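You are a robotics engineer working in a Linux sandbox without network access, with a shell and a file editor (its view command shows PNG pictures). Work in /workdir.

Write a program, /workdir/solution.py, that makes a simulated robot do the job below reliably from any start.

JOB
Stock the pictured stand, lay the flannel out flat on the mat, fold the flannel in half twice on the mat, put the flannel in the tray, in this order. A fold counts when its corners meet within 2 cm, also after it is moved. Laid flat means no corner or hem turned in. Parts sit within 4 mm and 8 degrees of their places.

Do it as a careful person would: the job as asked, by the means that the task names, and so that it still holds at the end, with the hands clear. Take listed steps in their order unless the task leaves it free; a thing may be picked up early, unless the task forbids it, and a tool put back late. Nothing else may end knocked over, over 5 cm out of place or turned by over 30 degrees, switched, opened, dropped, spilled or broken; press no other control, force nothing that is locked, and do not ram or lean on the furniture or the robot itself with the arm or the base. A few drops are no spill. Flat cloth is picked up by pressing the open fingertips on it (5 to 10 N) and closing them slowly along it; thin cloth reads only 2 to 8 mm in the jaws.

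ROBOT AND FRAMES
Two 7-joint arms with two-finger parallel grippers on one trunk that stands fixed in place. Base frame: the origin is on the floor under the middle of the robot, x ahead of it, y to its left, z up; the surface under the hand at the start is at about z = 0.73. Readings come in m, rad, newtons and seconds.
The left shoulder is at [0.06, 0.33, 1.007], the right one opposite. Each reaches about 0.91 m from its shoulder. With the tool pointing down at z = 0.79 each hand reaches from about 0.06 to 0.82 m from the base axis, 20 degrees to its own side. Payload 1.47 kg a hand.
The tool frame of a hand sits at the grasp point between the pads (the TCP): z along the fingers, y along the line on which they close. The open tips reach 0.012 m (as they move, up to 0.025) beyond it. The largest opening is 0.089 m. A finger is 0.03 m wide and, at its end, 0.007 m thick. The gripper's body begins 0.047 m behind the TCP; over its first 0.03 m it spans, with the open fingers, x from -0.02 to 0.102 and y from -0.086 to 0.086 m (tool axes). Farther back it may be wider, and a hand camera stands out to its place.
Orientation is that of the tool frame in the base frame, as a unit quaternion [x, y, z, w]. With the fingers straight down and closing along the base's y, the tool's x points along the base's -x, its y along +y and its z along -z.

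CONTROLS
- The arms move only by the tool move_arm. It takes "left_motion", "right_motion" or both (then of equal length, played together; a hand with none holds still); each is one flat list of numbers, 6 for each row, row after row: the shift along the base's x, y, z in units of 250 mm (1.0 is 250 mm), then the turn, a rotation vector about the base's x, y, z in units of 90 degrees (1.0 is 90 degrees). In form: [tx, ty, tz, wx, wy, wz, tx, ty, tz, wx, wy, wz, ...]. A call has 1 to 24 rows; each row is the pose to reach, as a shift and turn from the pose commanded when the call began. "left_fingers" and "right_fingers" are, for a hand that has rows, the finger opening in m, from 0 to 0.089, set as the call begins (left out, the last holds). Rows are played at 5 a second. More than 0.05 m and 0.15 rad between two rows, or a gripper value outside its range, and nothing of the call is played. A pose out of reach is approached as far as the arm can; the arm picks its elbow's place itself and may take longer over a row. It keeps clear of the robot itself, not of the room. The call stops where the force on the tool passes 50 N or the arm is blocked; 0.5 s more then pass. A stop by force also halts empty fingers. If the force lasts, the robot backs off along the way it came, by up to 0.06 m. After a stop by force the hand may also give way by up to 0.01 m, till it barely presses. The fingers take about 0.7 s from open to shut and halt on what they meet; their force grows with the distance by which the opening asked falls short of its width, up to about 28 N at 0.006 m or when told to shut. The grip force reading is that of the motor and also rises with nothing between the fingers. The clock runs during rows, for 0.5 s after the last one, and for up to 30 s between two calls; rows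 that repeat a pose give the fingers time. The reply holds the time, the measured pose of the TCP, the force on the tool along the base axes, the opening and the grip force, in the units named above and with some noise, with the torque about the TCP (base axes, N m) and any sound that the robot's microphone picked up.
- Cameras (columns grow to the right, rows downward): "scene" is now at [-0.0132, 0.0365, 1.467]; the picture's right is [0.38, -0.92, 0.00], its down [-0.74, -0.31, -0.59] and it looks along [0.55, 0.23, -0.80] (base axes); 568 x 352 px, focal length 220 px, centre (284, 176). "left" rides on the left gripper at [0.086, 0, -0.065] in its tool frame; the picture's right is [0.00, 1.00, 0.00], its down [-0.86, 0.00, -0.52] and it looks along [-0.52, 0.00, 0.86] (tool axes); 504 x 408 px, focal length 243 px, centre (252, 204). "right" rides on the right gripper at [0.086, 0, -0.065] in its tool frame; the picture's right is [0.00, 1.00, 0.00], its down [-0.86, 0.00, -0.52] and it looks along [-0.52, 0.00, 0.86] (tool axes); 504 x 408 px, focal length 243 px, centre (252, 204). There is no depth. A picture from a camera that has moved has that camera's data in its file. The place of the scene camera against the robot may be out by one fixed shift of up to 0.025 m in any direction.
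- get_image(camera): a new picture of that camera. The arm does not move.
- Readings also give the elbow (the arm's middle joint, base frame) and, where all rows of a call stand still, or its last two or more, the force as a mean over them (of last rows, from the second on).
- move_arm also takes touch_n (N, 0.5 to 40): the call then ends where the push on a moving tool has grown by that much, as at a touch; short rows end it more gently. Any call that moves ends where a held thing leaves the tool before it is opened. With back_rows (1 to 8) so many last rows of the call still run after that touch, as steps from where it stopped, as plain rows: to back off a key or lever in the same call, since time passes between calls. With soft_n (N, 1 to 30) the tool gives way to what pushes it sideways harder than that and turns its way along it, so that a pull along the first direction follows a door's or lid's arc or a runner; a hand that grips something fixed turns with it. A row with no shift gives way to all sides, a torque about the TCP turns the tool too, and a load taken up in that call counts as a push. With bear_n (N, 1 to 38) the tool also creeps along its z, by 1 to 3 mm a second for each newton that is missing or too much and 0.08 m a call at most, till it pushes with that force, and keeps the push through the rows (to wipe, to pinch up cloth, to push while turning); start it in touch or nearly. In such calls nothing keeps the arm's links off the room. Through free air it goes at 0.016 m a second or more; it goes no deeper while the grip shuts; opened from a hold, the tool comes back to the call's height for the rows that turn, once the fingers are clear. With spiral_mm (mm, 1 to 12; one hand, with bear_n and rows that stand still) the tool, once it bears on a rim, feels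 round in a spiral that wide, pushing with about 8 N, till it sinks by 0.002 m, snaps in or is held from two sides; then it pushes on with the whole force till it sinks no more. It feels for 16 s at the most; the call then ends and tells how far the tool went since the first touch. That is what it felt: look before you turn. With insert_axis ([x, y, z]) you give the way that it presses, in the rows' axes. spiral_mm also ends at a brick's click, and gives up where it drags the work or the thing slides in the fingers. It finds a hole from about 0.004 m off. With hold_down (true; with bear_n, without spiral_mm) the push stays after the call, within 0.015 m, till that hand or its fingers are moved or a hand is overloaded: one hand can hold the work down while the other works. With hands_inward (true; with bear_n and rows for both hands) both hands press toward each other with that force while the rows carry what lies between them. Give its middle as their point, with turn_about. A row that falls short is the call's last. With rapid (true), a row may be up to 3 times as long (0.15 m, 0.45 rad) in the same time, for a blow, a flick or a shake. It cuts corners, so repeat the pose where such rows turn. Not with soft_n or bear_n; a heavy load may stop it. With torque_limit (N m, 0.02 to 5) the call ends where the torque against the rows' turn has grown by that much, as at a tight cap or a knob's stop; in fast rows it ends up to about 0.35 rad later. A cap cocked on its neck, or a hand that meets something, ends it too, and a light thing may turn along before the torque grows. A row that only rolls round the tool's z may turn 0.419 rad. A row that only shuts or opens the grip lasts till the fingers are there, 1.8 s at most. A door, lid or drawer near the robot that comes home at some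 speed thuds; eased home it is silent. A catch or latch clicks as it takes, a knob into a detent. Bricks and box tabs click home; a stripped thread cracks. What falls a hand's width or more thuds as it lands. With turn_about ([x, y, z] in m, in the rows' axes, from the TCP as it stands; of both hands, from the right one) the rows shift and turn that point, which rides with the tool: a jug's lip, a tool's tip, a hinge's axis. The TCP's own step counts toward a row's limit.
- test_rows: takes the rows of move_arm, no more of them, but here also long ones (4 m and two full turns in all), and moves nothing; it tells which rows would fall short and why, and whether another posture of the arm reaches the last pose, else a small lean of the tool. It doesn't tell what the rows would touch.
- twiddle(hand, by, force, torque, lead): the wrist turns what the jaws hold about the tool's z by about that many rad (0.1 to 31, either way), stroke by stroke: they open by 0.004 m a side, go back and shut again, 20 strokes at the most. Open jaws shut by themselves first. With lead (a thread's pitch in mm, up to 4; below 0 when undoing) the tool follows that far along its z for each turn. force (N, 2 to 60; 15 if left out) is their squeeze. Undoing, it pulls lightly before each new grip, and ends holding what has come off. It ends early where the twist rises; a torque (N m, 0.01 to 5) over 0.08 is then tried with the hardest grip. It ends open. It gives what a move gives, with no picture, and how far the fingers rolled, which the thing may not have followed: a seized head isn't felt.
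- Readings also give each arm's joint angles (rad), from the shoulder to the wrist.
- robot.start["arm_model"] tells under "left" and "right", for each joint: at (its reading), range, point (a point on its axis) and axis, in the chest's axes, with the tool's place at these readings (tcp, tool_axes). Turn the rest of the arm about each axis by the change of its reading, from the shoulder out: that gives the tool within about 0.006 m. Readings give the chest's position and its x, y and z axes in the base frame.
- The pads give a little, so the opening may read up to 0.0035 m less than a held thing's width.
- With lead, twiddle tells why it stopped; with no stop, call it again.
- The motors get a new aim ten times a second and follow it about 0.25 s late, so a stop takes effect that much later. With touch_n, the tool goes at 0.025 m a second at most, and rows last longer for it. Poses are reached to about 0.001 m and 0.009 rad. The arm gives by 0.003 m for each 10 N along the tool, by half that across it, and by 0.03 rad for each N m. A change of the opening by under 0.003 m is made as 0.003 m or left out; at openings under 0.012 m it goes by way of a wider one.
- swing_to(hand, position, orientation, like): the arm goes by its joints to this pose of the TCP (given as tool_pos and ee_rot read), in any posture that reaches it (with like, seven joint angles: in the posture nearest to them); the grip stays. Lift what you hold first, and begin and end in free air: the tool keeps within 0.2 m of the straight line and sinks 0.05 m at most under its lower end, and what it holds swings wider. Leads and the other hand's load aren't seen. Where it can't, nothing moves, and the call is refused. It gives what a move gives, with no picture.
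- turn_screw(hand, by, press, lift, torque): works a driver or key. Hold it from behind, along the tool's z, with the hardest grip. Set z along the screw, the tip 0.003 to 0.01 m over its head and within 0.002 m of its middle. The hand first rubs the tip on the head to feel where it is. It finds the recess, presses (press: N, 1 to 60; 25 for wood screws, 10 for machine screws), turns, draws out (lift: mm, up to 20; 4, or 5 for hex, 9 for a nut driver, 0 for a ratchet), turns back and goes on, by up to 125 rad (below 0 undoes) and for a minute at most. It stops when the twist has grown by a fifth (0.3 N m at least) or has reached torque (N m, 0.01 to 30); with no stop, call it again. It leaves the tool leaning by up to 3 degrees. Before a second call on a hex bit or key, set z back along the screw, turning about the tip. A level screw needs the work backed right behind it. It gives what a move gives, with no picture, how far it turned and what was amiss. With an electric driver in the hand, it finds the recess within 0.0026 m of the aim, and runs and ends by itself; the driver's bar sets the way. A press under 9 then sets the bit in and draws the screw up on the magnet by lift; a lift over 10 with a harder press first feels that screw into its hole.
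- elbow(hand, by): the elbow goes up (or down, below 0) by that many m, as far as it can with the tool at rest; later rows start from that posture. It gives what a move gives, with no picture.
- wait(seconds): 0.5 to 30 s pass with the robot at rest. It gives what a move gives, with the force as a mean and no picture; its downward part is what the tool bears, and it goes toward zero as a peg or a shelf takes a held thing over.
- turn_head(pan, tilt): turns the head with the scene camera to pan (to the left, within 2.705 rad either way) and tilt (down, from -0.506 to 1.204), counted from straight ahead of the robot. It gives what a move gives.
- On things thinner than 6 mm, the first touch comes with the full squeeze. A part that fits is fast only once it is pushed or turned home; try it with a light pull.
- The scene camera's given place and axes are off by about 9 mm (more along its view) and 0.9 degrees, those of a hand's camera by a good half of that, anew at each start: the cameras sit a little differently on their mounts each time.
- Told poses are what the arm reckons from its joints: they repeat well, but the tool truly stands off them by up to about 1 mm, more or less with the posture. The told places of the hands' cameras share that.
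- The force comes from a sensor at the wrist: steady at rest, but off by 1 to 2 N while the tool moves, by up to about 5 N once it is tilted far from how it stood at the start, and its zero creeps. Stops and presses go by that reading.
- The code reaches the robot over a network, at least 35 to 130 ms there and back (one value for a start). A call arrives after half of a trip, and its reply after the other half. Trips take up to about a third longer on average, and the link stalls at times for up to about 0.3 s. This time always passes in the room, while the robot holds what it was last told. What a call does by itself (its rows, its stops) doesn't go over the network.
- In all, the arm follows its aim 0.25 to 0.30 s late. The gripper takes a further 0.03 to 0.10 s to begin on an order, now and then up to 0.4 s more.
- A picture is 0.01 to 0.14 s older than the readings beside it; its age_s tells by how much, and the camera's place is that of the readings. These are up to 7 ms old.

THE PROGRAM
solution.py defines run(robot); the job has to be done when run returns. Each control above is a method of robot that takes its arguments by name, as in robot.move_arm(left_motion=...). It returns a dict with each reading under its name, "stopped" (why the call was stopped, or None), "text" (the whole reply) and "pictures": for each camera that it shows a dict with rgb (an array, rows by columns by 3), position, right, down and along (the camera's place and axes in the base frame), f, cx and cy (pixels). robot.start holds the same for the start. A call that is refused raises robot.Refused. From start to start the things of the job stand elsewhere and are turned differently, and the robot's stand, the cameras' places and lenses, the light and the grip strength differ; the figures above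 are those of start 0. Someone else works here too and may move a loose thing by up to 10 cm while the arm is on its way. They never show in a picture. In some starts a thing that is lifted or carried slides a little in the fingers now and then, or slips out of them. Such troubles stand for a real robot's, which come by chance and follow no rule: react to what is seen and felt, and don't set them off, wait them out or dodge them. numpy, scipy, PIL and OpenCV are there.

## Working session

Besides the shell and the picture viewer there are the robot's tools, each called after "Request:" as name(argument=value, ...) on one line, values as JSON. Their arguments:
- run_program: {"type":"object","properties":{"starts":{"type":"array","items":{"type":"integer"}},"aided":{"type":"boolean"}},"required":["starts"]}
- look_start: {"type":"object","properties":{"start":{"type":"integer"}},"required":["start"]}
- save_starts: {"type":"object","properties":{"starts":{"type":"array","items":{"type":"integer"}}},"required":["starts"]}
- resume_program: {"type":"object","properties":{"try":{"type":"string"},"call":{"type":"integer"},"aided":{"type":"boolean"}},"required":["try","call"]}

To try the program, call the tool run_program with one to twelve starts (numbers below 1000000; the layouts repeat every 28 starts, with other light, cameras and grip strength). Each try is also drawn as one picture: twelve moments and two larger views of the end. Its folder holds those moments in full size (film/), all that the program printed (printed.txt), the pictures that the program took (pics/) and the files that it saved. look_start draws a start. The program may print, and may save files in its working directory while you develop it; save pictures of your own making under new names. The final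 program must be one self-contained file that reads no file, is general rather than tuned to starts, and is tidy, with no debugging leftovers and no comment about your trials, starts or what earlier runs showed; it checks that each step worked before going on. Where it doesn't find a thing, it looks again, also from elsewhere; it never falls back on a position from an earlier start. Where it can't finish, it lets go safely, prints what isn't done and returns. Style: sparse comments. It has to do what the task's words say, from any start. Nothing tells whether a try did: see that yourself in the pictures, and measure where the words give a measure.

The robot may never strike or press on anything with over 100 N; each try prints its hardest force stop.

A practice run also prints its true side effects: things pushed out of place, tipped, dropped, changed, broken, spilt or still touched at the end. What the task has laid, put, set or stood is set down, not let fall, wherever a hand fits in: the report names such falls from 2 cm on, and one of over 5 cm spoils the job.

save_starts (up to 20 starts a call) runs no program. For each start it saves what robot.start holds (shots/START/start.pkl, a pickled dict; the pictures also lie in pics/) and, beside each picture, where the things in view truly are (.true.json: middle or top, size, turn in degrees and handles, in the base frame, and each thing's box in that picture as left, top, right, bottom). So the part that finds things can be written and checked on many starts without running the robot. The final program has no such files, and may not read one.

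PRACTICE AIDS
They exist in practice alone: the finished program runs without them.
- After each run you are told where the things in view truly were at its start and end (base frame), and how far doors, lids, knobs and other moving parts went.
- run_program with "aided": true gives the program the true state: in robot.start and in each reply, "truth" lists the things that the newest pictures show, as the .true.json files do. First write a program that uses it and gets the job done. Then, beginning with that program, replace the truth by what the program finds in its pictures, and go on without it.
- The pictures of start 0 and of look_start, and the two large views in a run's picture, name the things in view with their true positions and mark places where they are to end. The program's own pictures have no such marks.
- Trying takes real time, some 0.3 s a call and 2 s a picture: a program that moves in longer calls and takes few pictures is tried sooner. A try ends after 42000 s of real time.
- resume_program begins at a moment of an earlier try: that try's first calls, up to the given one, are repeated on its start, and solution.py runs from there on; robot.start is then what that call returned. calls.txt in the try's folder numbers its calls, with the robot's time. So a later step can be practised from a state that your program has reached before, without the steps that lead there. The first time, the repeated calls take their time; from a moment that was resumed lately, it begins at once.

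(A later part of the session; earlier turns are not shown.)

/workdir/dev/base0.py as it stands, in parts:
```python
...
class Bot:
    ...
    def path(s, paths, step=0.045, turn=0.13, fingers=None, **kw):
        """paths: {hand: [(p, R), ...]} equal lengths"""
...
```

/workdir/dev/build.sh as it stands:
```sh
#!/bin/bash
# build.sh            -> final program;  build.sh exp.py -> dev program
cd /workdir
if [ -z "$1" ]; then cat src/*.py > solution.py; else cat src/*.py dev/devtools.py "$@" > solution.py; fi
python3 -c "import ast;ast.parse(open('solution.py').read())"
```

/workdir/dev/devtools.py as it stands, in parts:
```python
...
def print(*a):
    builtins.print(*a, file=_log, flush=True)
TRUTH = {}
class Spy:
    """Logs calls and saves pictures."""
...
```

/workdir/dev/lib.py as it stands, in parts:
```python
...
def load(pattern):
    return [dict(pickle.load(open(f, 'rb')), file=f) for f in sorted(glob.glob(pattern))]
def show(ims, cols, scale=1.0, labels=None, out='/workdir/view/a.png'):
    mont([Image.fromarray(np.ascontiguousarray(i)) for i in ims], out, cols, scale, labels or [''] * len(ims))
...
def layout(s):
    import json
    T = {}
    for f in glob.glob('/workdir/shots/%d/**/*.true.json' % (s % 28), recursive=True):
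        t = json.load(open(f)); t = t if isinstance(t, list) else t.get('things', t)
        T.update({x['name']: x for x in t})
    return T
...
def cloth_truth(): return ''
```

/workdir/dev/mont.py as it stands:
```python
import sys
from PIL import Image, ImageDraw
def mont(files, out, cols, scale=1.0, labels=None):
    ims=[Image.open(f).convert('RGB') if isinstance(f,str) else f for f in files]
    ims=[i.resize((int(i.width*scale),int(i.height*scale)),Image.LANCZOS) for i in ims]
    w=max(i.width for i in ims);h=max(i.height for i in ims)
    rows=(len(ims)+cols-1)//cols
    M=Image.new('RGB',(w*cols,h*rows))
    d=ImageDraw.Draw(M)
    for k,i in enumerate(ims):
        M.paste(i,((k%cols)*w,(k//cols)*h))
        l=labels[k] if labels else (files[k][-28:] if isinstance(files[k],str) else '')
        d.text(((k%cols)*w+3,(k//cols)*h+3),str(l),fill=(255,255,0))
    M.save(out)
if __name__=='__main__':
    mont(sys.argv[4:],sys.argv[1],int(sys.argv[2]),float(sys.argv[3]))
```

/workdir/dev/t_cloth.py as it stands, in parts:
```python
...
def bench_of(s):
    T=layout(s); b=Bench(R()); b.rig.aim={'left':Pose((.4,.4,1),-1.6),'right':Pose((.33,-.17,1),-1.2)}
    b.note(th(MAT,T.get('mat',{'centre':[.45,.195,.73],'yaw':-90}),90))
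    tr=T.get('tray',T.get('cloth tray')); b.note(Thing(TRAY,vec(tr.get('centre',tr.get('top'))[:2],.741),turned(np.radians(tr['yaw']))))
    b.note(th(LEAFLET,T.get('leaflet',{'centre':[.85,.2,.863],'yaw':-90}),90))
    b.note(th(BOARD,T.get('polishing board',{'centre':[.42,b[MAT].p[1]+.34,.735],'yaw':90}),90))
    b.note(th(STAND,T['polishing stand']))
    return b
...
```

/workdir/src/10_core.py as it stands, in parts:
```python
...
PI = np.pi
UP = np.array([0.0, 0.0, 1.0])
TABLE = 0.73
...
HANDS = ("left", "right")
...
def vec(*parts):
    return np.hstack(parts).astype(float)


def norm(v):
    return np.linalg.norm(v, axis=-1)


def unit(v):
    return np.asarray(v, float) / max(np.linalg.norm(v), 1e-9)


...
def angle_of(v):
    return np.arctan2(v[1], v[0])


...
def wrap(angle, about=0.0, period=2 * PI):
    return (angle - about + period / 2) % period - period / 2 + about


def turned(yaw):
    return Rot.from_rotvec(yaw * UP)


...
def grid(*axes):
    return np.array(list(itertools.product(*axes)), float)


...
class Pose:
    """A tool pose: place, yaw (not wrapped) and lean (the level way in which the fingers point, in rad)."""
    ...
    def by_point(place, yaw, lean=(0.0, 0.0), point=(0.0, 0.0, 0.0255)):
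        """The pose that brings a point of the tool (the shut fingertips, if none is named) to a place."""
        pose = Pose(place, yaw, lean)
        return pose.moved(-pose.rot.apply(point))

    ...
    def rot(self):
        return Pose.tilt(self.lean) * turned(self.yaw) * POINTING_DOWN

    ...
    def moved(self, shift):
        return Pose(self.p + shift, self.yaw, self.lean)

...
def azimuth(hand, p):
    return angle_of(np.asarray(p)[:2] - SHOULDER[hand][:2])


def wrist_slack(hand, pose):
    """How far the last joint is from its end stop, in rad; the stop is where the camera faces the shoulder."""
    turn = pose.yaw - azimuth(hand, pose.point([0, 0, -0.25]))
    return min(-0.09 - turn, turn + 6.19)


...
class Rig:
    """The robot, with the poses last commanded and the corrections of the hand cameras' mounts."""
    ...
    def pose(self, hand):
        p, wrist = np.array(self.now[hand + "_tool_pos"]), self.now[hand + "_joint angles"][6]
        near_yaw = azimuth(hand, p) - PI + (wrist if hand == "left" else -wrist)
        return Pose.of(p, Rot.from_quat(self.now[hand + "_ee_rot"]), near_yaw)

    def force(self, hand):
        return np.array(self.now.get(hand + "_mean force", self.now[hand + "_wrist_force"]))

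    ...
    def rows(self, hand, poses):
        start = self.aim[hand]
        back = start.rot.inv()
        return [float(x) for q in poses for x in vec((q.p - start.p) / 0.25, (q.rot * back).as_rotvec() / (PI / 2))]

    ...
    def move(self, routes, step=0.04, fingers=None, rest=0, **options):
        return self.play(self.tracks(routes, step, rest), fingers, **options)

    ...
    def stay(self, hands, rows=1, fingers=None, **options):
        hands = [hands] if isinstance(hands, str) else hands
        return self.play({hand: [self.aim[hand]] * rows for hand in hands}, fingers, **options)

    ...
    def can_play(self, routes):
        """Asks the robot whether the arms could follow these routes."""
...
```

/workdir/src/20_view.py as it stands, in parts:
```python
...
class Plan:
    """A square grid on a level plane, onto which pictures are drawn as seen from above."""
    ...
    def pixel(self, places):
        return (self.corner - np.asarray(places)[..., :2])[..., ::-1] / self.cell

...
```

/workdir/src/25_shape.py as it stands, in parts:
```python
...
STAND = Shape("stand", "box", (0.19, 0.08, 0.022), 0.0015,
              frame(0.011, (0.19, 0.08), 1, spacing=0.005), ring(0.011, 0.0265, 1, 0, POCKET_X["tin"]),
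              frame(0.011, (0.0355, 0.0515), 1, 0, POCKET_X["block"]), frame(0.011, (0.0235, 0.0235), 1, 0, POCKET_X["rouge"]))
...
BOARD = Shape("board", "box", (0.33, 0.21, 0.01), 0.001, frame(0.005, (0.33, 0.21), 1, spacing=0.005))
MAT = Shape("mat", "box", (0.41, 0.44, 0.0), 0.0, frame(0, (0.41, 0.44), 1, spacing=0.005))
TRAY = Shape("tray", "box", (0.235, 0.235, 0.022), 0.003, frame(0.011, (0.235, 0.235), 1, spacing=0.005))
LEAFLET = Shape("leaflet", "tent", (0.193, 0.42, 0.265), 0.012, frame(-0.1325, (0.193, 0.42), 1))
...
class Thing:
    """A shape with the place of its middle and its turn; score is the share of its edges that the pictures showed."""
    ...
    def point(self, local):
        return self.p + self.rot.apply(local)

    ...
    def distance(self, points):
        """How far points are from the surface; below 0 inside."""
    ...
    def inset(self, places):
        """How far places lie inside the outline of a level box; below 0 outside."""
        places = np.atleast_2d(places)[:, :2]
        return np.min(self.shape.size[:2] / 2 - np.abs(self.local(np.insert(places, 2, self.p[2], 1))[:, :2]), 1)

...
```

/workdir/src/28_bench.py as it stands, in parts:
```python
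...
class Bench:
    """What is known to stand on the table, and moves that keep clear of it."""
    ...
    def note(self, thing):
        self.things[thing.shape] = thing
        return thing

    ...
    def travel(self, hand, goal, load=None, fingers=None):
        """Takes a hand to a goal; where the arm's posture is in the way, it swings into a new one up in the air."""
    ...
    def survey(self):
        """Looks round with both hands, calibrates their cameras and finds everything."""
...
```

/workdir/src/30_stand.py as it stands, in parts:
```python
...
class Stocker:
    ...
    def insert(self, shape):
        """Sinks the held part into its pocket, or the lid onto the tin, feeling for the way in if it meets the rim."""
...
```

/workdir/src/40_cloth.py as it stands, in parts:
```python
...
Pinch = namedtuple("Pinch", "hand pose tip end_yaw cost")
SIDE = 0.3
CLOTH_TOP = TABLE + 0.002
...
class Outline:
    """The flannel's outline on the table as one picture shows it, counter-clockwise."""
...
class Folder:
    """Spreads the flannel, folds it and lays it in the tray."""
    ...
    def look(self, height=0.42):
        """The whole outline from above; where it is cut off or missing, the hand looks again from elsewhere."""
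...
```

```bash
cd /workdir
sed -n 60,100p src/25_shape.py
cat > dev/lab.py <<'E'

import re
RUN = int(os.path.basename(os.getcwd())[:3])
def lab(robot, source):
    rig = Rig(Spy(robot)); bench = Bench(rig)
    t = open('/workdir/runs/%s/log.txt' % source).read()
    for h, x in zip(HANDS, re.findall(r"array\((\[[^]]*\])\)", t[t.index('wall'):].split('\n')[0])): rig.mount[h] = np.array(eval(x))
    import glob
    T = {}
    for f in sorted(glob.glob('/workdir/runs/%s/p*survey.pkl' % source)): T.update(pickle.load(open(f, 'rb'))['truth'])
    def th(shape, t, dy=0): return Thing(shape, np.array(t.get('centre', t.get('top')), float), turned(np.radians(t['yaw'] + dy)))
    bench.note(th(MAT, T['mat'], 90)); bench.note(th(TRAY, T['tray'])); bench.note(th(LEAFLET, T['leaflet'], 90))
    bench.note(th(BOARD, T['polishing board'], 90)); bench.note(th(STAND, T['polishing stand']))
    bench.wall = bench[MAT].p[1] + 0.6
    print('wall', 0.6, rig.mount)
    return rig, bench
def corners(): return np.array(TRUTH['flannel']['own_corners'])
def snap(rig, tag, hands=HANDS):
    def call():
        for h in hands: rig.look(h)
    call.__code__ = call.__code__.replace(co_name='dbg' + tag)
    call()
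    out = []
    for h in hands:
        q = rig.pose(h); tips = q.point([0, 0, .0255]); c = corners(); k = np.argmin(norm(c - tips))
        out.append('%s c%d d%s z%.1f F%.1f Mx%.2f g%.1f' % (h[0], k, np.round((c[k] - vec(tips[:2], TABLE)) * 1000).astype(int).tolist(), (tips[2] - TABLE) * 1000, rig.force(h)[2],
                   q.rot.inv().apply(rig.now[h + '_moment'])[0], rig.gap(h) * 1000))
    print('%-7s' % tag, ' | '.join(out))
def each(rig, shifts, fingers=None, rest=0, **options):
    """One call with a finger opening for each hand."""
    tracks = rig.tracks({h: [rig.aim[h].moved(np.asarray(s, float))] for h, s in shifts.items()}, options.pop('step', .01), rest)
    call = {h + '_motion': rig.rows(h, t) for h, t in tracks.items()}
    if fingers: call.update({h + '_fingers': float(fingers[h]) for h in shifts})
    rig.now = rig.robot.move_arm(**call, **options)
    for h in shifts: rig.aim[h] = rig.pose(h) if options or rig.now['stopped'] else tracks[h][-1]
E
cat > dev/lab_a.py <<'E'

def run(robot):
    rig, bench = lab(robot, '010_start89')
    rig.look('left'); c = corners(); print(cloth_truth())
    # kind, gap, centre inside the edge, overlap
    V = {11: [('hem', .036, .006, .014), ('hem', .036, .013, .014)],
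         12: [('hem', .024, .003, .014), ('hem', .05, .014, .014)],
         13: [('side', .036, .010, .004), ('diag', .044, .016, 0)]}[RUN]
    grips = {'left': (c[3], c[2], c[0]), 'right': (c[0], c[1], c[3])}
    poses, gaps, ends = {}, {}, {}
    for h, (kind, gap, inside, along) in zip(HANDS, V):
        a, b, o = (q[:2] for q in grips[h]); fw, sd = unit(b - a), unit(o - a)
        if kind == 'hem': place, look = a + fw * inside + sd * along, sd
        if kind == 'side': place, look = a + sd * inside + fw * along, fw
        if kind == 'diag': place, look = a + unit(fw + sd) * inside, unit(sd - fw)
        yaw = wrap(angle_of(look), azimuth(h, place) - PI)
        poses[h] = Pose.by_point(vec(place, CLOTH_TOP), yaw)
        if wrist_slack(h, poses[h]) < .2: poses[h] = Pose.by_point(vec(place, CLOTH_TOP), wrap(yaw + PI, azimuth(h, place) - PI))
        gaps[h] = gap; ends[h] = b - fw * .015 + sd * .014
        print(h, kind, place, poses[h].yaw, bench.travel(h, poses[h].moved(.03 * UP), fingers=gap))
    Z = {h: (0, 0, 0) for h in HANDS}
    rig.move({h: [poses[h].moved(.003 * UP)] for h in HANDS}, step=.01, rest=2)
    snap(rig, 'above')
    rig.stay(HANDS, 5, bear_n=6); snap(rig, 'press')
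    for k in (1, 2, 3):
        each(rig, Z, {h: gaps[h] + (.012 - gaps[h]) * k / 3 for h in HANDS}, bear_n=6); snap(rig, 'close%d' % k)
    rig.stay(HANDS, 2, fingers=0); snap(rig, 'shut')
    rig.move({h: [poses[h].moved(.03 * UP)] for h in HANDS}, step=.01, rest=1); snap(rig, 'lift')
    routes = {}
    for h in HANDS:
        s = poses[h].p[:2]
        routes[h] = [Pose.by_point(vec(s + (ends[h] - s) * u, TABLE + .012 + .08 * np.sin(PI * u ** .85)), poses[h].yaw) for u in np.linspace(.1, 1, 12)]
    rig.move(routes, step=.03, rest=2); snap(rig, 'over')
    rig.stay(HANDS, 3, fingers=.03); snap(rig, 'open')
    each(rig, {h: (.02, 0, 0) for h in HANDS}, rest=1, step=.005); snap(rig, 'push')
    each(rig, {h: (0, 0, .04) for h in HANDS}, rest=3); snap(rig, 'up')
    print(cloth_truth())
E
cat > dev/zoom.py <<'E'
"""zoom.py half zoom run...: close-ups round the fingertips, one row per hand"""
import sys; sys.path.insert(0,'/workdir/dev')
from lib import *
half=int(sys.argv[1]); px=int(sys.argv[2]); tags=sys.argv[3].split(','); ims=[];lab=[]
for r in sys.argv[4:]:
    r=glob.glob('runs/%s*'%r)[0]
    for h in HANDS:
        for t in tags:
            ps=load(r+'/p*_%s_dbg%s.pkl'%(h,t))
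            im=cv2.resize(ps[0]['rgb'][258-half:258+half,252-half:252+half],(px,px),interpolation=cv2.INTER_CUBIC) if ps else np.zeros((px,px,3),np.uint8)
            ims.append(im); lab.append('%s %s %s'%(r[5:8],h[0],t))
show(ims,len(tags),1,lab)
E
dev/build.sh dev/lab.py dev/lab_a.py
```

```text
    def axis(self):
        return self.rot.apply(UP)

    @property
    def tilt(self):
        return np.arccos(np.clip(self.axis[2], -1, 1))

    @property
    def level(self):
        return np.abs(self.rot.as_matrix()[2]).max() > 0.99999

    @property
    def yaw(self):
        return angle_of(self.rot.apply([1, 0, 0]))

    def point(self, local):
        return self.p + self.rot.apply(local)

    def local(self, points):
        return self.rot.apply(points - self.p, inverse=True)

    def inside(self, other):
        """This thing in the frame of a pose or of another thing."""
        return Thing(self.shape, other.rot.apply(self.p - other.p, inverse=True), other.rot.inv() * self.rot, self.score)

    def carried_by(self, other):
        return Thing(self.shape, other.point(self.p), other.rot * self.rot, self.score)

    def hull(self):
        if self.shape.form == "disc":
            return self.point([vec(heading(a), z) * self.shape.size / 2 for a in np.arange(16) * PI / 8 for z in (-1, 1)])
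        return self.point(grid(np.linspace(-1, 1, 9 if self.shape is STAND else 3), (-1, 0, 1), (-1, 1)) * self.shape.size / 2)

    def distance(self, points):
        """How far points are from the surface; below 0 inside."""
        local, half = self.local(points), self.shape.size / 2
        over = np.abs(local) - half
        if self.shape.form == "disc":
            over = np.column_stack([norm(local[:, :2]) - half[0], over[:, 2]])
        elif self.shape.form == "tent":
            over[:, 0] += (local[:, 2] + half[2]) * half[0] / (2 * half[2])
```

Request:
resume_program(try="010_start89", call=64, aided=true)

```text
start 89: the program ran to its end; ended at 154 s after 39 calls; force stops 0; side effects: none; picture: runs/011_start89/film.png
truly, at the start (base frame, m): polishing stand middle [0.534, 0.43, 0.751], turned -170.0 degrees; wax tin middle [0.579, 0.63, 0.756], turned -79.0 degrees; buffing block middle [0.313, 0.528, 0.759], turned -59.0 degrees; rouge bar middle [0.378, 0.465, 0.767], turned 94.0 degrees; wax tin lid middle [0.324, 0.616, 0.745], turned 105.0 degrees; flannel middle [0.459, 0.19, 0.75], its own corners [[0.328, 0.223, 0.74], [0.369, 0.171, 0.731], [0.485, 0.109, 0.731], [0.504, 0.307, 0.731]], 28% lying open; mat top [0.45, 0.195, 0.73], turned -90.0 degrees; cloth tray top [0.405, -0.158, 0.734], turned -117.0 degrees; polishing board middle [0.444, 0.544, 0.735], turned -96.0 degrees; tray middle [0.405, -0.158, 0.741], turned -117.0 degrees
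truly, at the end (base frame, m): polishing stand middle [0.534, 0.43, 0.751], turned -170.0 degrees; rouge bar middle [0.378, 0.465, 0.767], turned 94.0 degrees; flannel middle [0.527, 0.216, 0.732], its own corners [[0.623, 0.058, 0.745], [0.603, 0.056, 0.731], [0.58, 0.388, 0.731], [0.606, 0.382, 0.735]], 52% lying open; mat top [0.45, 0.195, 0.73], turned -90.0 degrees; cloth tray top [0.405, -0.158, 0.734], turned -117.0 degrees; leaflet middle [0.81, 0.296, 0.863], turned -109.0 degrees; polishing board middle [0.444, 0.544, 0.735], turned -96.0 degrees; tray middle [0.405, -0.158, 0.741], turned -117.0 degrees
```

```bash
cd /workdir; cat runs/011*/log.txt
```

```text
wall 0.6 {'left': array([ 0.0017,  0.0001,  0.0108,  0.0049,  0.0037, -0.0029]), 'right': array([ 0.0025, -0.0015, -0.0033, -0.0029,  0.0011,  0.0107])}
open 0.95 top 0.747 own 295,17,1 606,49,5 592,383,1 270,337,1
left hem [0.277  0.3239] -1.4928296929633542 True
right hem [0.3068 0.0323] -4.634422346553148 True
above   l c3 d[-11, 12, 2] z5.3 F0.5 Mx0.03 g35.8 | r c0 d[-11, -16, 1] z5.6 F-0.2 Mx-0.09 g35.8
press   l c3 d[-13, 14, 5] z-0.3 F2.8 Mx-0.01 g35.8 | r c0 d[-12, -16, 1] z0.4 F2.9 Mx0.06 g36.5
close1  l c3 d[-14, 13, 6] z0.5 F6.6 Mx-0.07 g28.5 | r c0 d[-11, -14, 1] z1.2 F6.8 Mx0.08 g25.9
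close2  l c3 d[-7, 7, 14] z0.9 F5.6 Mx-0.03 g18.2 | r c0 d[-10, -15, 1] z1.5 F6.5 Mx0.03 g19.5
close3  l c3 d[4, 6, 16] z0.8 F5.3 Mx-0.03 g10.9 | r c0 d[-6, -14, 0] z1.6 F6.6 Mx-0.04 g11.5
shut    l c3 d[1, 2, 20] z0.6 F4.8 Mx-0.02 g2.9 | r c0 d[0, -8, 1] z1.2 F5.1 Mx-0.02 g2.9
lift    l c3 d[1, 3, 48] z30.5 F0.6 Mx0.10 g2.6 | r c0 d[-1, -9, 23] z28.5 F-0.5 Mx-0.04 g2.9
over    l c3 d[0, 4, 29] z11.5 F0.7 Mx0.04 g2.9 | r c0 d[0, -13, 5] z11.9 F-0.5 Mx-0.02 g2.9
open    l c3 d[13, 7, 29] z11.5 F0.3 Mx0.06 g30.1 | r c1 d[12, -5, 5] z11.8 F-0.3 Mx-0.02 g29.4
push    l c3 d[7, 15, 5] z12.1 F0.5 Mx0.06 g30.1 | r c0 d[13, -3, 14] z11.6 F-0.2 Mx-0.05 g29.4
up      l c3 d[8, 14, 5] z51.8 F0.5 Mx0.04 g30.1 | r c0 d[14, -3, 15] z51.7 F-0.2 Mx-0.09 g29.4
open 0.52 top 0.746 own 623,58,15 603,56,1 580,388,1 606,382,5
```

Request:
resume_program(try="010_start89", call=64, aided=true)

```text
start 89: the program ran to its end; ended at 157 s after 39 calls; force stops 0; side effects: none; picture: runs/012_start89/film.png
truly, at the start (base frame, m): polishing stand middle [0.534, 0.43, 0.751], turned -170.0 degrees; wax tin middle [0.579, 0.63, 0.756], turned -79.0 degrees; buffing block middle [0.313, 0.528, 0.759], turned -59.0 degrees; rouge bar middle [0.378, 0.465, 0.767], turned 94.0 degrees; wax tin lid middle [0.324, 0.616, 0.745], turned 105.0 degrees; flannel middle [0.459, 0.19, 0.75], its own corners [[0.328, 0.223, 0.74], [0.369, 0.171, 0.731], [0.485, 0.109, 0.731], [0.504, 0.307, 0.731]], 28% lying open; mat top [0.45, 0.195, 0.73], turned -90.0 degrees; cloth tray top [0.405, -0.158, 0.734], turned -117.0 degrees; polishing board middle [0.444, 0.544, 0.735], turned -96.0 degrees; tray middle [0.405, -0.158, 0.741], turned -117.0 degrees
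truly, at the end (base frame, m): polishing stand middle [0.534, 0.43, 0.751], turned -170.0 degrees; rouge bar middle [0.378, 0.465, 0.767], turned 94.0 degrees; flannel middle [0.525, 0.209, 0.733], its own corners [[0.624, 0.056, 0.746], [0.603, 0.044, 0.734], [0.595, 0.376, 0.731], [0.59, 0.381, 0.732]], 51% lying open; mat top [0.45, 0.195, 0.73], turned -90.0 degrees; cloth tray top [0.405, -0.158, 0.734], turned -117.0 degrees; leaflet middle [0.81, 0.296, 0.863], turned -109.0 degrees; polishing board middle [0.444, 0.544, 0.735], turned -96.0 degrees; tray middle [0.405, -0.158, 0.741], turned -117.0 degrees
```

Request:
resume_program(try="010_start89", call=64, aided=true)

```text
start 89: the program ran to its end; ended at 152 s after 39 calls; force stops 0; side effects: none; picture: runs/013_start89/film.png
truly, at the start (base frame, m): polishing stand middle [0.534, 0.43, 0.751], turned -170.0 degrees; wax tin middle [0.579, 0.63, 0.756], turned -79.0 degrees; buffing block middle [0.313, 0.528, 0.759], turned -59.0 degrees; rouge bar middle [0.378, 0.465, 0.767], turned 94.0 degrees; wax tin lid middle [0.324, 0.616, 0.745], turned 105.0 degrees; flannel middle [0.459, 0.19, 0.75], its own corners [[0.328, 0.223, 0.74], [0.369, 0.171, 0.731], [0.485, 0.109, 0.731], [0.504, 0.307, 0.731]], 28% lying open; mat top [0.45, 0.195, 0.73], turned -90.0 degrees; cloth tray top [0.405, -0.158, 0.734], turned -117.0 degrees; polishing board middle [0.444, 0.544, 0.735], turned -96.0 degrees; tray middle [0.405, -0.158, 0.741], turned -117.0 degrees
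truly, at the end (base frame, m): polishing stand middle [0.534, 0.43, 0.751], turned -170.0 degrees; wax tin middle [0.579, 0.63, 0.756], turned -79.0 degrees; buffing block middle [0.313, 0.528, 0.759], turned -59.0 degrees; rouge bar middle [0.378, 0.465, 0.767], turned 94.0 degrees; wax tin lid middle [0.324, 0.616, 0.745], turned 105.0 degrees; flannel middle [0.552, 0.217, 0.733], its own corners [[0.587, 0.054, 0.737], [0.608, 0.048, 0.731], [0.628, 0.38, 0.731], [0.576, 0.366, 0.734]], 45% lying open; mat top [0.45, 0.195, 0.73], turned -90.0 degrees; cloth tray top [0.405, -0.158, 0.734], turned -117.0 degrees; leaflet middle [0.81, 0.296, 0.863], turned -109.0 degrees; polishing board middle [0.444, 0.544, 0.735], turned -96.0 degrees; tray middle [0.405, -0.158, 0.741], turned -117.0 degrees
```

```bash
cd /workdir; tail -n +3 runs/01[23]*/log.txt; python3 dev/zoom.py 80 195 press,close1,close2,close3,lift,over,open,up 011 012 013
```

```text
==> runs/012_start89/log.txt <==
left hem [0.2741 0.3235] -1.4928296929633542 True
right hem [0.3078 0.0324] -4.634422346553148 True
above   l c3 d[-7, 13, 2] z5.1 F0.2 Mx0.06 g24.0 | r c0 d[-12, -15, 1] z5.0 F-0.2 Mx-0.08 g49.9
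press   l c3 d[-9, 12, 6] z0.2 F4.0 Mx-0.05 g24.0 | r c0 d[-14, -16, 1] z-1.6 F3.0 Mx0.15 g50.9
close1  l c3 d[-8, 12, 5] z0.9 F6.3 Mx-0.02 g19.8 | r c0 d[-15, -15, 2] z0.4 F7.5 Mx0.13 g35.5
close2  l c3 d[-5, 11, 10] z1.2 F2.6 Mx0.06 g15.7 | r c0 d[-9, -15, 3] z1.5 F0.5 Mx0.01 g23.0
close3  l c3 d[0, 9, 11] z1.0 F5.8 Mx0.04 g11.5 | r c0 d[-4, -14, 3] z1.4 F6.2 Mx0.05 g11.2
shut    l c3 d[-1, 10, 13] z0.7 F6.5 Mx0.10 g1.6 | r c0 d[1, -13, 2] z1.1 F3.8 Mx0.01 g3.2
lift    l c3 d[-1, 10, 41] z28.9 F-0.2 Mx0.05 g1.6 | r c0 d[1, -13, 31] z29.4 F-0.4 Mx-0.04 g2.9
over    l c3 d[-1, 10, 25] z13.2 F1.3 Mx0.07 g1.6 | r c0 d[0, -13, 13] z11.6 F-0.3 Mx-0.01 g2.9
open    l c3 d[-4, 6, 16] z12.1 F0.7 Mx0.07 g30.4 | r c1 d[12, -17, 5] z11.6 F-0.2 Mx-0.04 g30.1
push    l c2 d[-4, 9, 1] z12.7 F0.3 Mx0.06 g30.4 | r c0 d[15, -5, 16] z11.9 F-0.2 Mx-0.03 g30.1
up      l c2 d[-3, 9, 1] z52.8 F0.5 Mx0.03 g30.4 | r c0 d[15, -5, 16] z52.2 F-0.3 Mx-0.06 g30.1
open 0.51 top 0.747 own 624,56,16 603,44,4 595,376,1 590,381,2

==> runs/013_start89/log.txt <==
left side [0.2747 0.3276] -2.999695598985629 True
right diag [0.3052 0.0293] -3.8367409689586935 True
above   l c3 d[-7, 11, 2] z4.6 F0.6 Mx-0.01 g35.8 | r c0 d[-10, -12, 1] z5.1 F-0.3 Mx-0.03 g44.2
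press   l c3 d[-8, 12, 2] z0.3 F3.2 Mx-0.06 g35.8 | r c0 d[-12, -14, 1] z-0.9 F3.0 Mx0.09 g44.5
close1  l c3 d[-8, 11, 2] z0.6 F8.4 Mx-0.16 g25.9 | r c0 d[-9, -12, 1] z0.8 F5.7 Mx0.15 g31.7
close2  l c3 d[-6, 10, 1] z1.0 F4.6 Mx-0.05 g19.2 | r c0 d[-6, -8, 2] z1.3 F7.4 Mx0.14 g22.1
close3  l c3 d[-1, 4, 1] z1.1 F4.3 Mx-0.06 g10.2 | r c0 d[-5, -5, 1] z1.4 F5.5 Mx0.11 g12.5
shut    l c3 d[-2, 0, 1] z0.9 F4.1 Mx-0.09 g4.5 | r c0 d[-4, 1, 1] z1.2 F4.3 Mx0.08 g3.8
lift    l c3 d[0, 3, 21] z30.6 F0.6 Mx-0.09 g3.8 | r c0 d[7, -6, 23] z28.1 F-0.4 Mx0.07 g3.8
over    l c3 d[-2, 2, 4] z10.9 F0.7 Mx-0.13 g3.5 | r c0 d[6, -6, 6] z11.4 F3.4 Mx0.09 g4.5
open    l c3 d[-1, 4, 4] z11.3 F0.6 Mx0.04 g30.1 | r c0 d[4, -9, 7] z12.0 F-0.1 Mx-0.02 g30.1
push    l c3 d[-22, -2, 4] z10.6 F0.6 Mx0.01 g30.4 | r c1 d[1, -10, 1] z7.3 F-0.4 Mx-0.04 g30.1
up      l c3 d[-21, -1, 4] z51.0 F0.5 Mx0.04 g30.4 | r c0 d[-20, -4, 7] z47.4 F-0.3 Mx-0.01 g30.1
open 0.45 top 0.754 own 587,54,7 608,48,1 628,380,1 576,366,4
```

View /workdir/view/a.png

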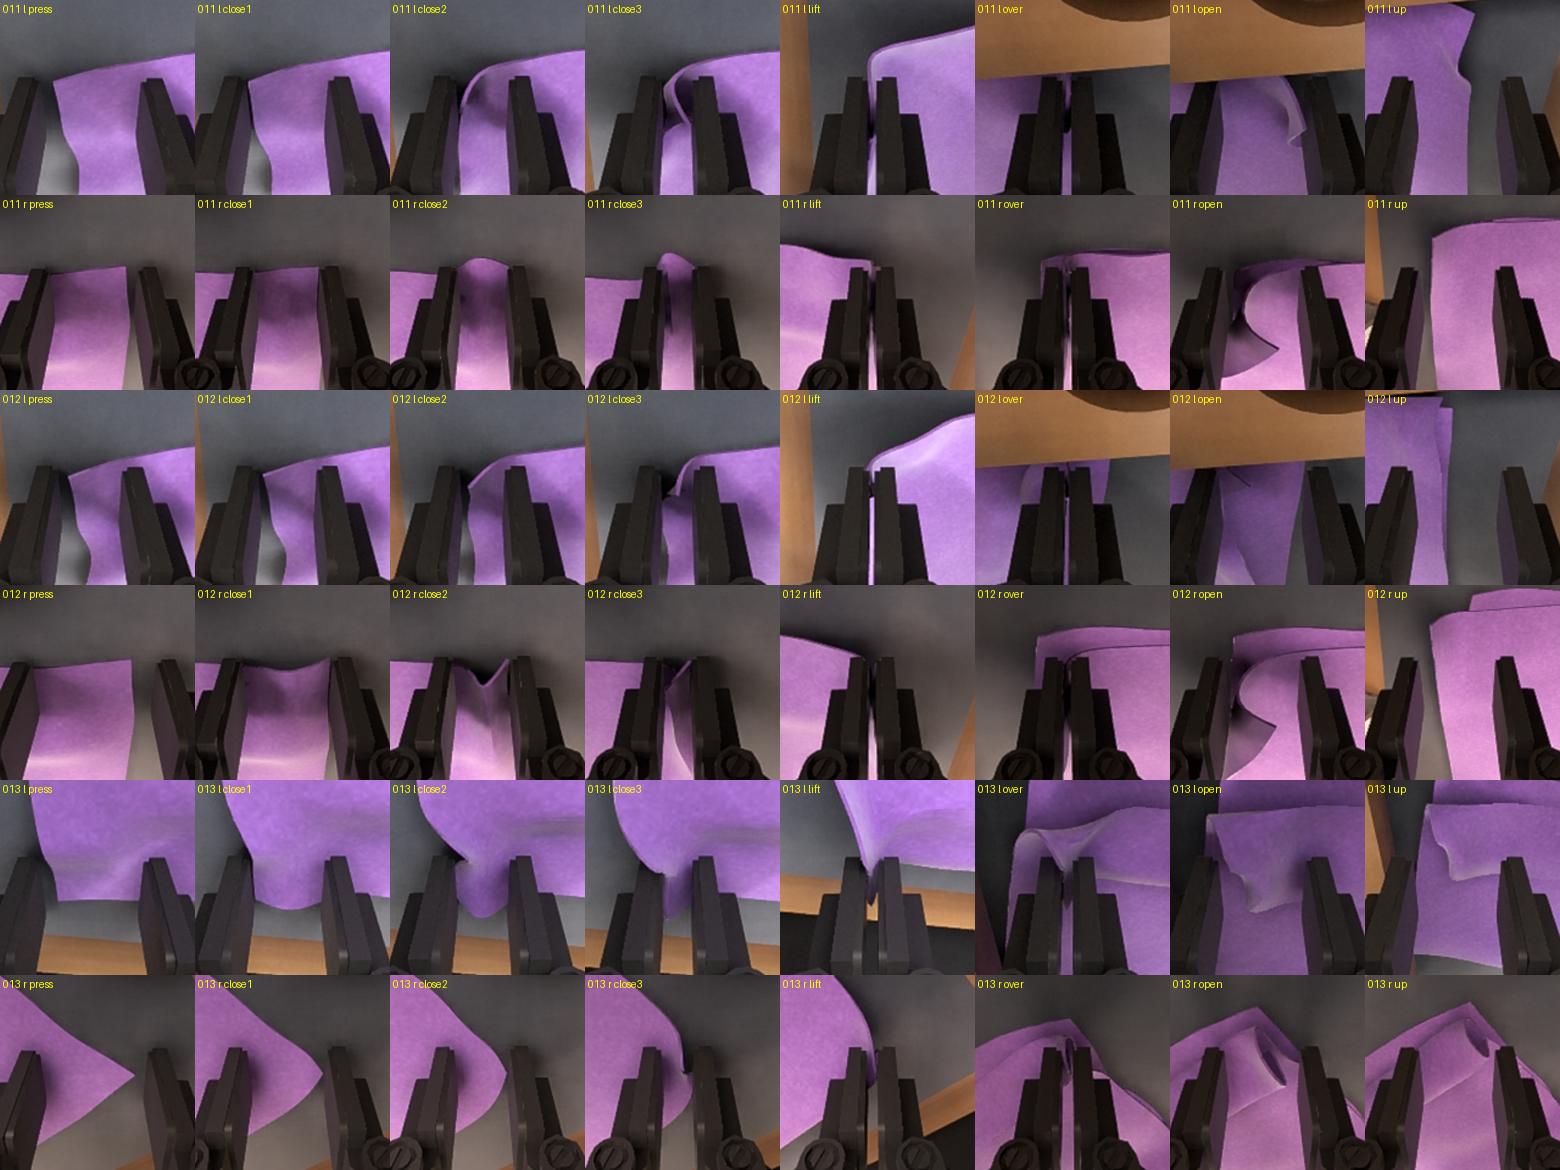

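```bash
cd /workdir
sed -n 100,112p src/25_shape.py; cat > dev/rooms.py <<'E'
import sys; sys.path.insert(0,'/workdir/dev')
from t_cloth import *
ims=[];lab=[];S=.335
for s in range(28):
    b=bench_of(s); T=layout(s); pl=Plan((b[MAT].p[0]+.07,b[MAT].p[1]),.8,.8/222); im=np.full((222,222,3),255,np.uint8)
    def poly(c,col,w=1): cv2.polylines(im,[pl.pixel(np.array(c)).round().astype(np.int32)],True,col,w)
    for sh,col in ((MAT,(90,90,90)),(TRAY,(0,0,255)),(BOARD,(0,160,0)),(STAND,(200,100,0)),(LEAFLET,(255,0,0))):
        poly(b[sh].point(np.array([[1,1,0],[1,-1,0],[-1,-1,0],[-1,1,0]])*sh.size/2),col)
    rim=np.array([vec(p,.008) for p in grid(*[np.linspace(-S/2,S/2,15)]*2) if np.abs(p).max()>S/2-.001]); best=(-1,)
    for x,y,yaw in grid(np.arange(-.05,.03,.005),np.arange(-.06,.061,.005),np.arange(-.2,.21,.05)):
        p=turned(yaw).apply(rim)+b[MAT].p+[x,y,0]
        r=[b[MAT].inset(p).min()]+[b[sh].distance(p).min() for sh in (TRAY,BOARD,STAND,LEAFLET)]
        if min(r)>best[0]: best=(min(r),x,y,yaw)
    poly(turned(best[3]).apply(np.array([[1,1,0],[1,-1,0],[-1,-1,0],[-1,1,0]])*S/2)+b[MAT].p+[best[1],best[2],0],(200,0,200),2)
    ims.append(im);lab.append('%d %.0fmm %.2f,%.3f %s'%(s,best[0]*1000,*b[MAT].p[:2],''.join(k[0] for k in ('leaflet','mat','polishing board') if k not in T)))
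show(ims,7,1,lab)
E
python3 dev/rooms.py
```

```text
            over[:, 0] += (local[:, 2] + half[2]) * half[0] / (2 * half[2])
        return norm(np.maximum(over, 0)) + np.minimum(over.max(1), 0)

    def inset(self, places):
        """How far places lie inside the outline of a level box; below 0 outside."""
        places = np.atleast_2d(places)[:, :2]
        return np.min(self.shape.size[:2] / 2 - np.abs(self.local(np.insert(places, 2, self.p[2], 1))[:, :2]), 1)

    def edges_in(self, view):
        """The points of the edges that a view shows, their pixels and the ways across them in the picture."""
        turn, edges = self.rot.as_matrix().T, self.shape.edges
        sight = turn @ (view.eye - self.p) - edges[:, :3]
        front = np.column_stack([np.sum(sight * edges[:, k:k + 3], 1) > 0 for k in (6, 9)])
```

View /workdir/view/a.png

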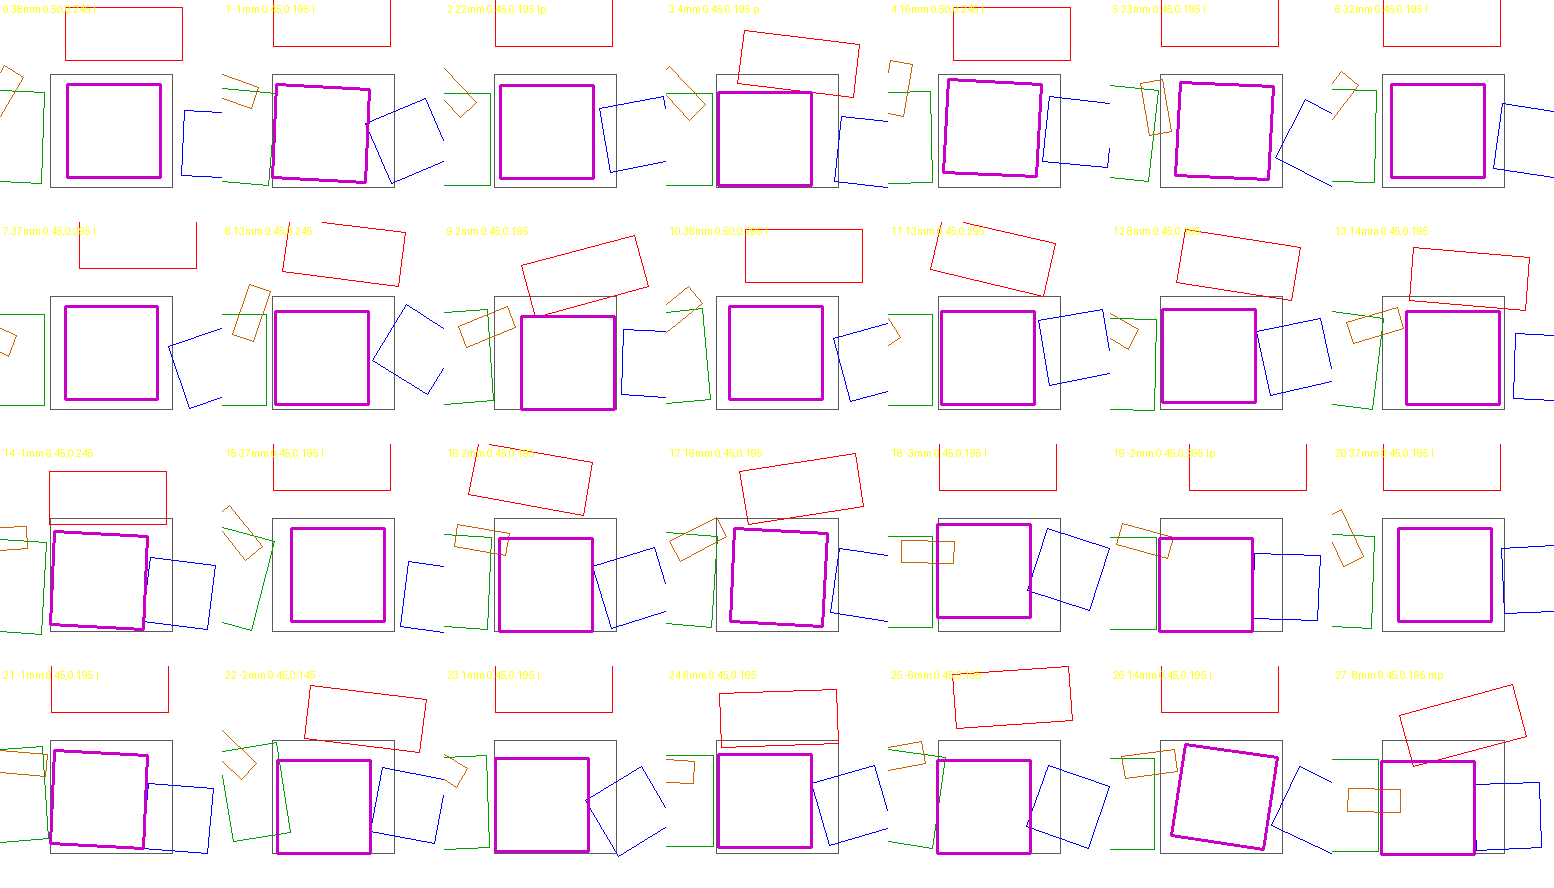

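```bash
cd /workdir && sed -i 's/^SIDE = 0.3$/SIDE = 0.335/' src/40_cloth.py && cat >> dev/lab.py <<'E'

Grip = namedtuple("Grip", "hand corner inward along")
def grip_pose(g, depth, gap, outside=True, overlap=.012):
    place = g.corner + g.inward * (depth - gap / 2) + g.along * overlap
    return Pose.by_point(vec(place, CLOTH_TOP), wrap(angle_of(g.along) + (0 if outside else PI), azimuth(g.hand, place) - PI))
def corner_near(rig, hand, place, within=.04):
    o = Outline(rig.look(hand), place, .16)
    tips = [t for t in o.tips if norm(t.p - place) < within and t.angle < 2.1]
    p = min(tips, key=lambda t: norm(t.p - place)).p if tips else place
    c = corners(); k = np.argmin(norm(c[:, :2] - p))
    print('  corner', hand, bool(tips), 'moved', np.round((p - place) * 1000), 'true', k, np.round((c[k] - vec(p, TABLE)) * 1000))
    return p
def all_c(rig, tag, hands=HANDS):
    snap(rig, tag, hands); print('       ', cloth_truth())
def pinch2(rig, grips, poses, gap, anchor=1.0, steps=3, press=6, watch=False):
    hands = list(poses)
    rig.move({h: [poses[h].moved(.004 * UP)] for h in hands}, step=.01, rest=2, fingers=gap)
    rig.stay(hands, 5, bear_n=press)
    if watch: snap(rig, 'press', hands)
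    for k in range(1, steps + 1):
        each(rig, {g.hand: vec(g.inward * anchor * (gap - .012) / steps / 2, 0) for g in grips}, {h: gap + (.012 - gap) * k / steps for h in hands}, bear_n=press)
        if watch and k >= steps - 1: snap(rig, 'close%d' % (k - steps + 2), hands)
    each(rig, {g.hand: vec(g.inward * anchor * .004, 0) for g in grips}, {h: 0 for h in hands}, rest=1)
    if watch: snap(rig, 'shut', hands)
def fold2h(rig, bench, grips, targets, drag, depth, gap, layers, over=.004, watch=True, outside=(True, True), **pinch):
    poses = {g.hand: grip_pose(g, depth, gap, o) for g, o in zip(grips, outside)}
    for g in grips[::-1]: print('  travel', g.hand, poses[g.hand].p, poses[g.hand].yaw, bench.travel(g.hand, poses[g.hand].moved(.05 * UP), fingers=gap))
    grips = [g._replace(corner=corner_near(rig, g.hand, g.corner, .025)) for g in grips]
    poses = {g.hand: grip_pose(g, depth, gap, o) for g, o in zip(grips, outside)}
    pinch2(rig, grips, poses, gap, watch=watch, **pinch)
    way = unit(sum(b - g.corner for g, b in zip(grips, targets)))
    starts = {h: rig.pose(h).point([0, 0, .0255])[:2] for h in HANDS}
    rig.move({h: [Pose.by_point(vec(starts[h] + way * .005, TABLE + .025), poses[h].yaw)] for h in HANDS}, step=.01, rest=1); all_c(rig, 'lift')
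    ends = {g.hand: b - way * (drag + depth - over) + g.along * .012 for g, b in zip(grips, targets)}
    H = .07 + .01 * layers
    if drag:
        back = drag - .02
        rig.move({h: [Pose.by_point(vec(starts[h] - way * .02, TABLE + .05), poses[h].yaw), Pose.by_point(vec(starts[h] - way * back, TABLE + .06), poses[h].yaw)] for h in HANDS}, step=.025, rest=1)
    rig.move({h: [Pose.by_point(vec(starts[h] + way * (.07 - drag), TABLE + H), poses[h].yaw), Pose.by_point(vec(ends[h] - way * .08, TABLE + H), poses[h].yaw)] for h in HANDS}, step=.025, rest=2)
    targets = [corner_near(rig, g.hand, b - way * drag, .05) for g, b in zip(grips, targets)]
    ends = {g.hand: b - way * (depth - over) + g.along * .012 for g, b in zip(grips, targets)}
    low = .003 + .003 * layers
    rig.move({h: [Pose.by_point(vec(ends[h] - way * a, TABLE + z), poses[h].yaw) for a, z in ((.03, .045), (.008, .02), (0, low + .003))] for h in HANDS}, step=.015, rest=2); all_c(rig, 'over')
    rig.stay(HANDS, 3, fingers=.028); snap(rig, 'open')
    rig.move({h: [Pose.by_point(vec(ends[h] + way * a, TABLE + z), poses[h].yaw) for a, z in ((.005, low + .002), (depth + .016, low))] for h in HANDS}, step=.006, rest=1); snap(rig, 'push')
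    each(rig, {h: (0, 0, .05) for h in HANDS}, rest=2, step=.02); all_c(rig, 'up')
def box_of(o):
    c = o.box; near = np.argmin(c[:, 0] + np.roll(c[:, 0], -1))
    return np.roll(c, -near, 0)   # near left, near right, far right, far left
def G(hand, a, b, c): return Grip(hand, a, unit(b - a), unit(c - a))
E
cat > dev/lab_b.py <<'E'

def run(robot):
    rig, bench = lab(robot, '010_start89'); f = Folder(bench)
    rig.look('left'); c = corners()[:, :2]; print(cloth_truth())
    nl, nr, fr, fl = c[3], c[0], c[1], c[2]
    for xn, xf in ((.28, .58), (.33, .63)):
        for y in (-.15, -.1, .05, .2, .25, .3, .35):
            r = {'left': [Pose((xf, .3, .9), -2.5), Pose((xf, y, .8), -PI), Pose((xf, y, .76), -PI)], 'right': [Pose((xn, -.1, .9), -.5), Pose((xn, y, .8), 0), Pose((xn, y, .76), 0)]}
            ok = rig.can_play(r); print(xn, xf, y, ok)
    for x in (.26, .3, .45, .6):
        for y in (.0, .1):
            for sp in (.13, .145):
                r = {'left': [Pose((x, .35, .9), -PI / 2), Pose((x, y + sp, .8), -PI / 2), Pose((x, y + sp, .76), -PI / 2)], 'right': [Pose((.35, -.1, .9), -3), Pose((x, y, .8), -1.5 * PI), Pose((x, y, .76), -1.5 * PI)]}
                print('side', x, y, sp, rig.can_play(r))
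    fold2h(rig, bench, [G('left', fr, fl, nr), G('right', nr, nl, fr)], [fl, nl], .14, .016, .026, 1)
    o = f.look(.33); nl, nr, fr, fl = box_of(o); print(box_of(o).tolist())
    fold2h(rig, bench, [G('left', nl, fl, nr), G('right', nr, fr, nl)], [fl, fr], 0, .02, .03, 2)
    o = f.look(.25)
E
dev/build.sh dev/lab.py dev/lab_b.py
```

```text
(no output)
```

Request:
resume_program(try="010_start89", call=64, aided=true)

```text
start 89: the program ran to its end; ended at 210 s after 127 calls; force stops 0; side effects: none; picture: runs/014_start89/film.png
truly, at the start (base frame, m): polishing stand middle [0.534, 0.43, 0.751], turned -170.0 degrees; wax tin middle [0.579, 0.63, 0.756], turned -79.0 degrees; buffing block middle [0.313, 0.528, 0.759], turned -59.0 degrees; rouge bar middle [0.378, 0.465, 0.767], turned 94.0 degrees; wax tin lid middle [0.324, 0.616, 0.745], turned 105.0 degrees; flannel middle [0.459, 0.19, 0.75], its own corners [[0.328, 0.223, 0.74], [0.369, 0.171, 0.731], [0.485, 0.109, 0.731], [0.504, 0.307, 0.731]], 28% lying open; mat top [0.45, 0.195, 0.73], turned -90.0 degrees; cloth tray top [0.405, -0.158, 0.734], turned -117.0 degrees; polishing board middle [0.444, 0.544, 0.735], turned -96.0 degrees; tray middle [0.405, -0.158, 0.741], turned -117.0 degrees
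truly, at the end (base frame, m): polishing stand middle [0.534, 0.43, 0.751], turned -170.0 degrees; wax tin middle [0.579, 0.63, 0.756], turned -79.0 degrees; buffing block middle [0.313, 0.528, 0.759], turned -59.0 degrees; rouge bar middle [0.378, 0.465, 0.767], turned 94.0 degrees; wax tin lid middle [0.324, 0.616, 0.745], turned 105.0 degrees; flannel middle [0.497, 0.165, 0.733], its own corners [[0.295, 0.127, 0.731], [0.604, 0.234, 0.734], [0.697, 0.248, 0.731], [0.372, 0.309, 0.732]], 64% lying open; mat top [0.45, 0.195, 0.73], turned -90.0 degrees; cloth tray top [0.405, -0.158, 0.734], turned -117.0 degrees; tray middle [0.405, -0.158, 0.741], turned -117.0 degrees
```

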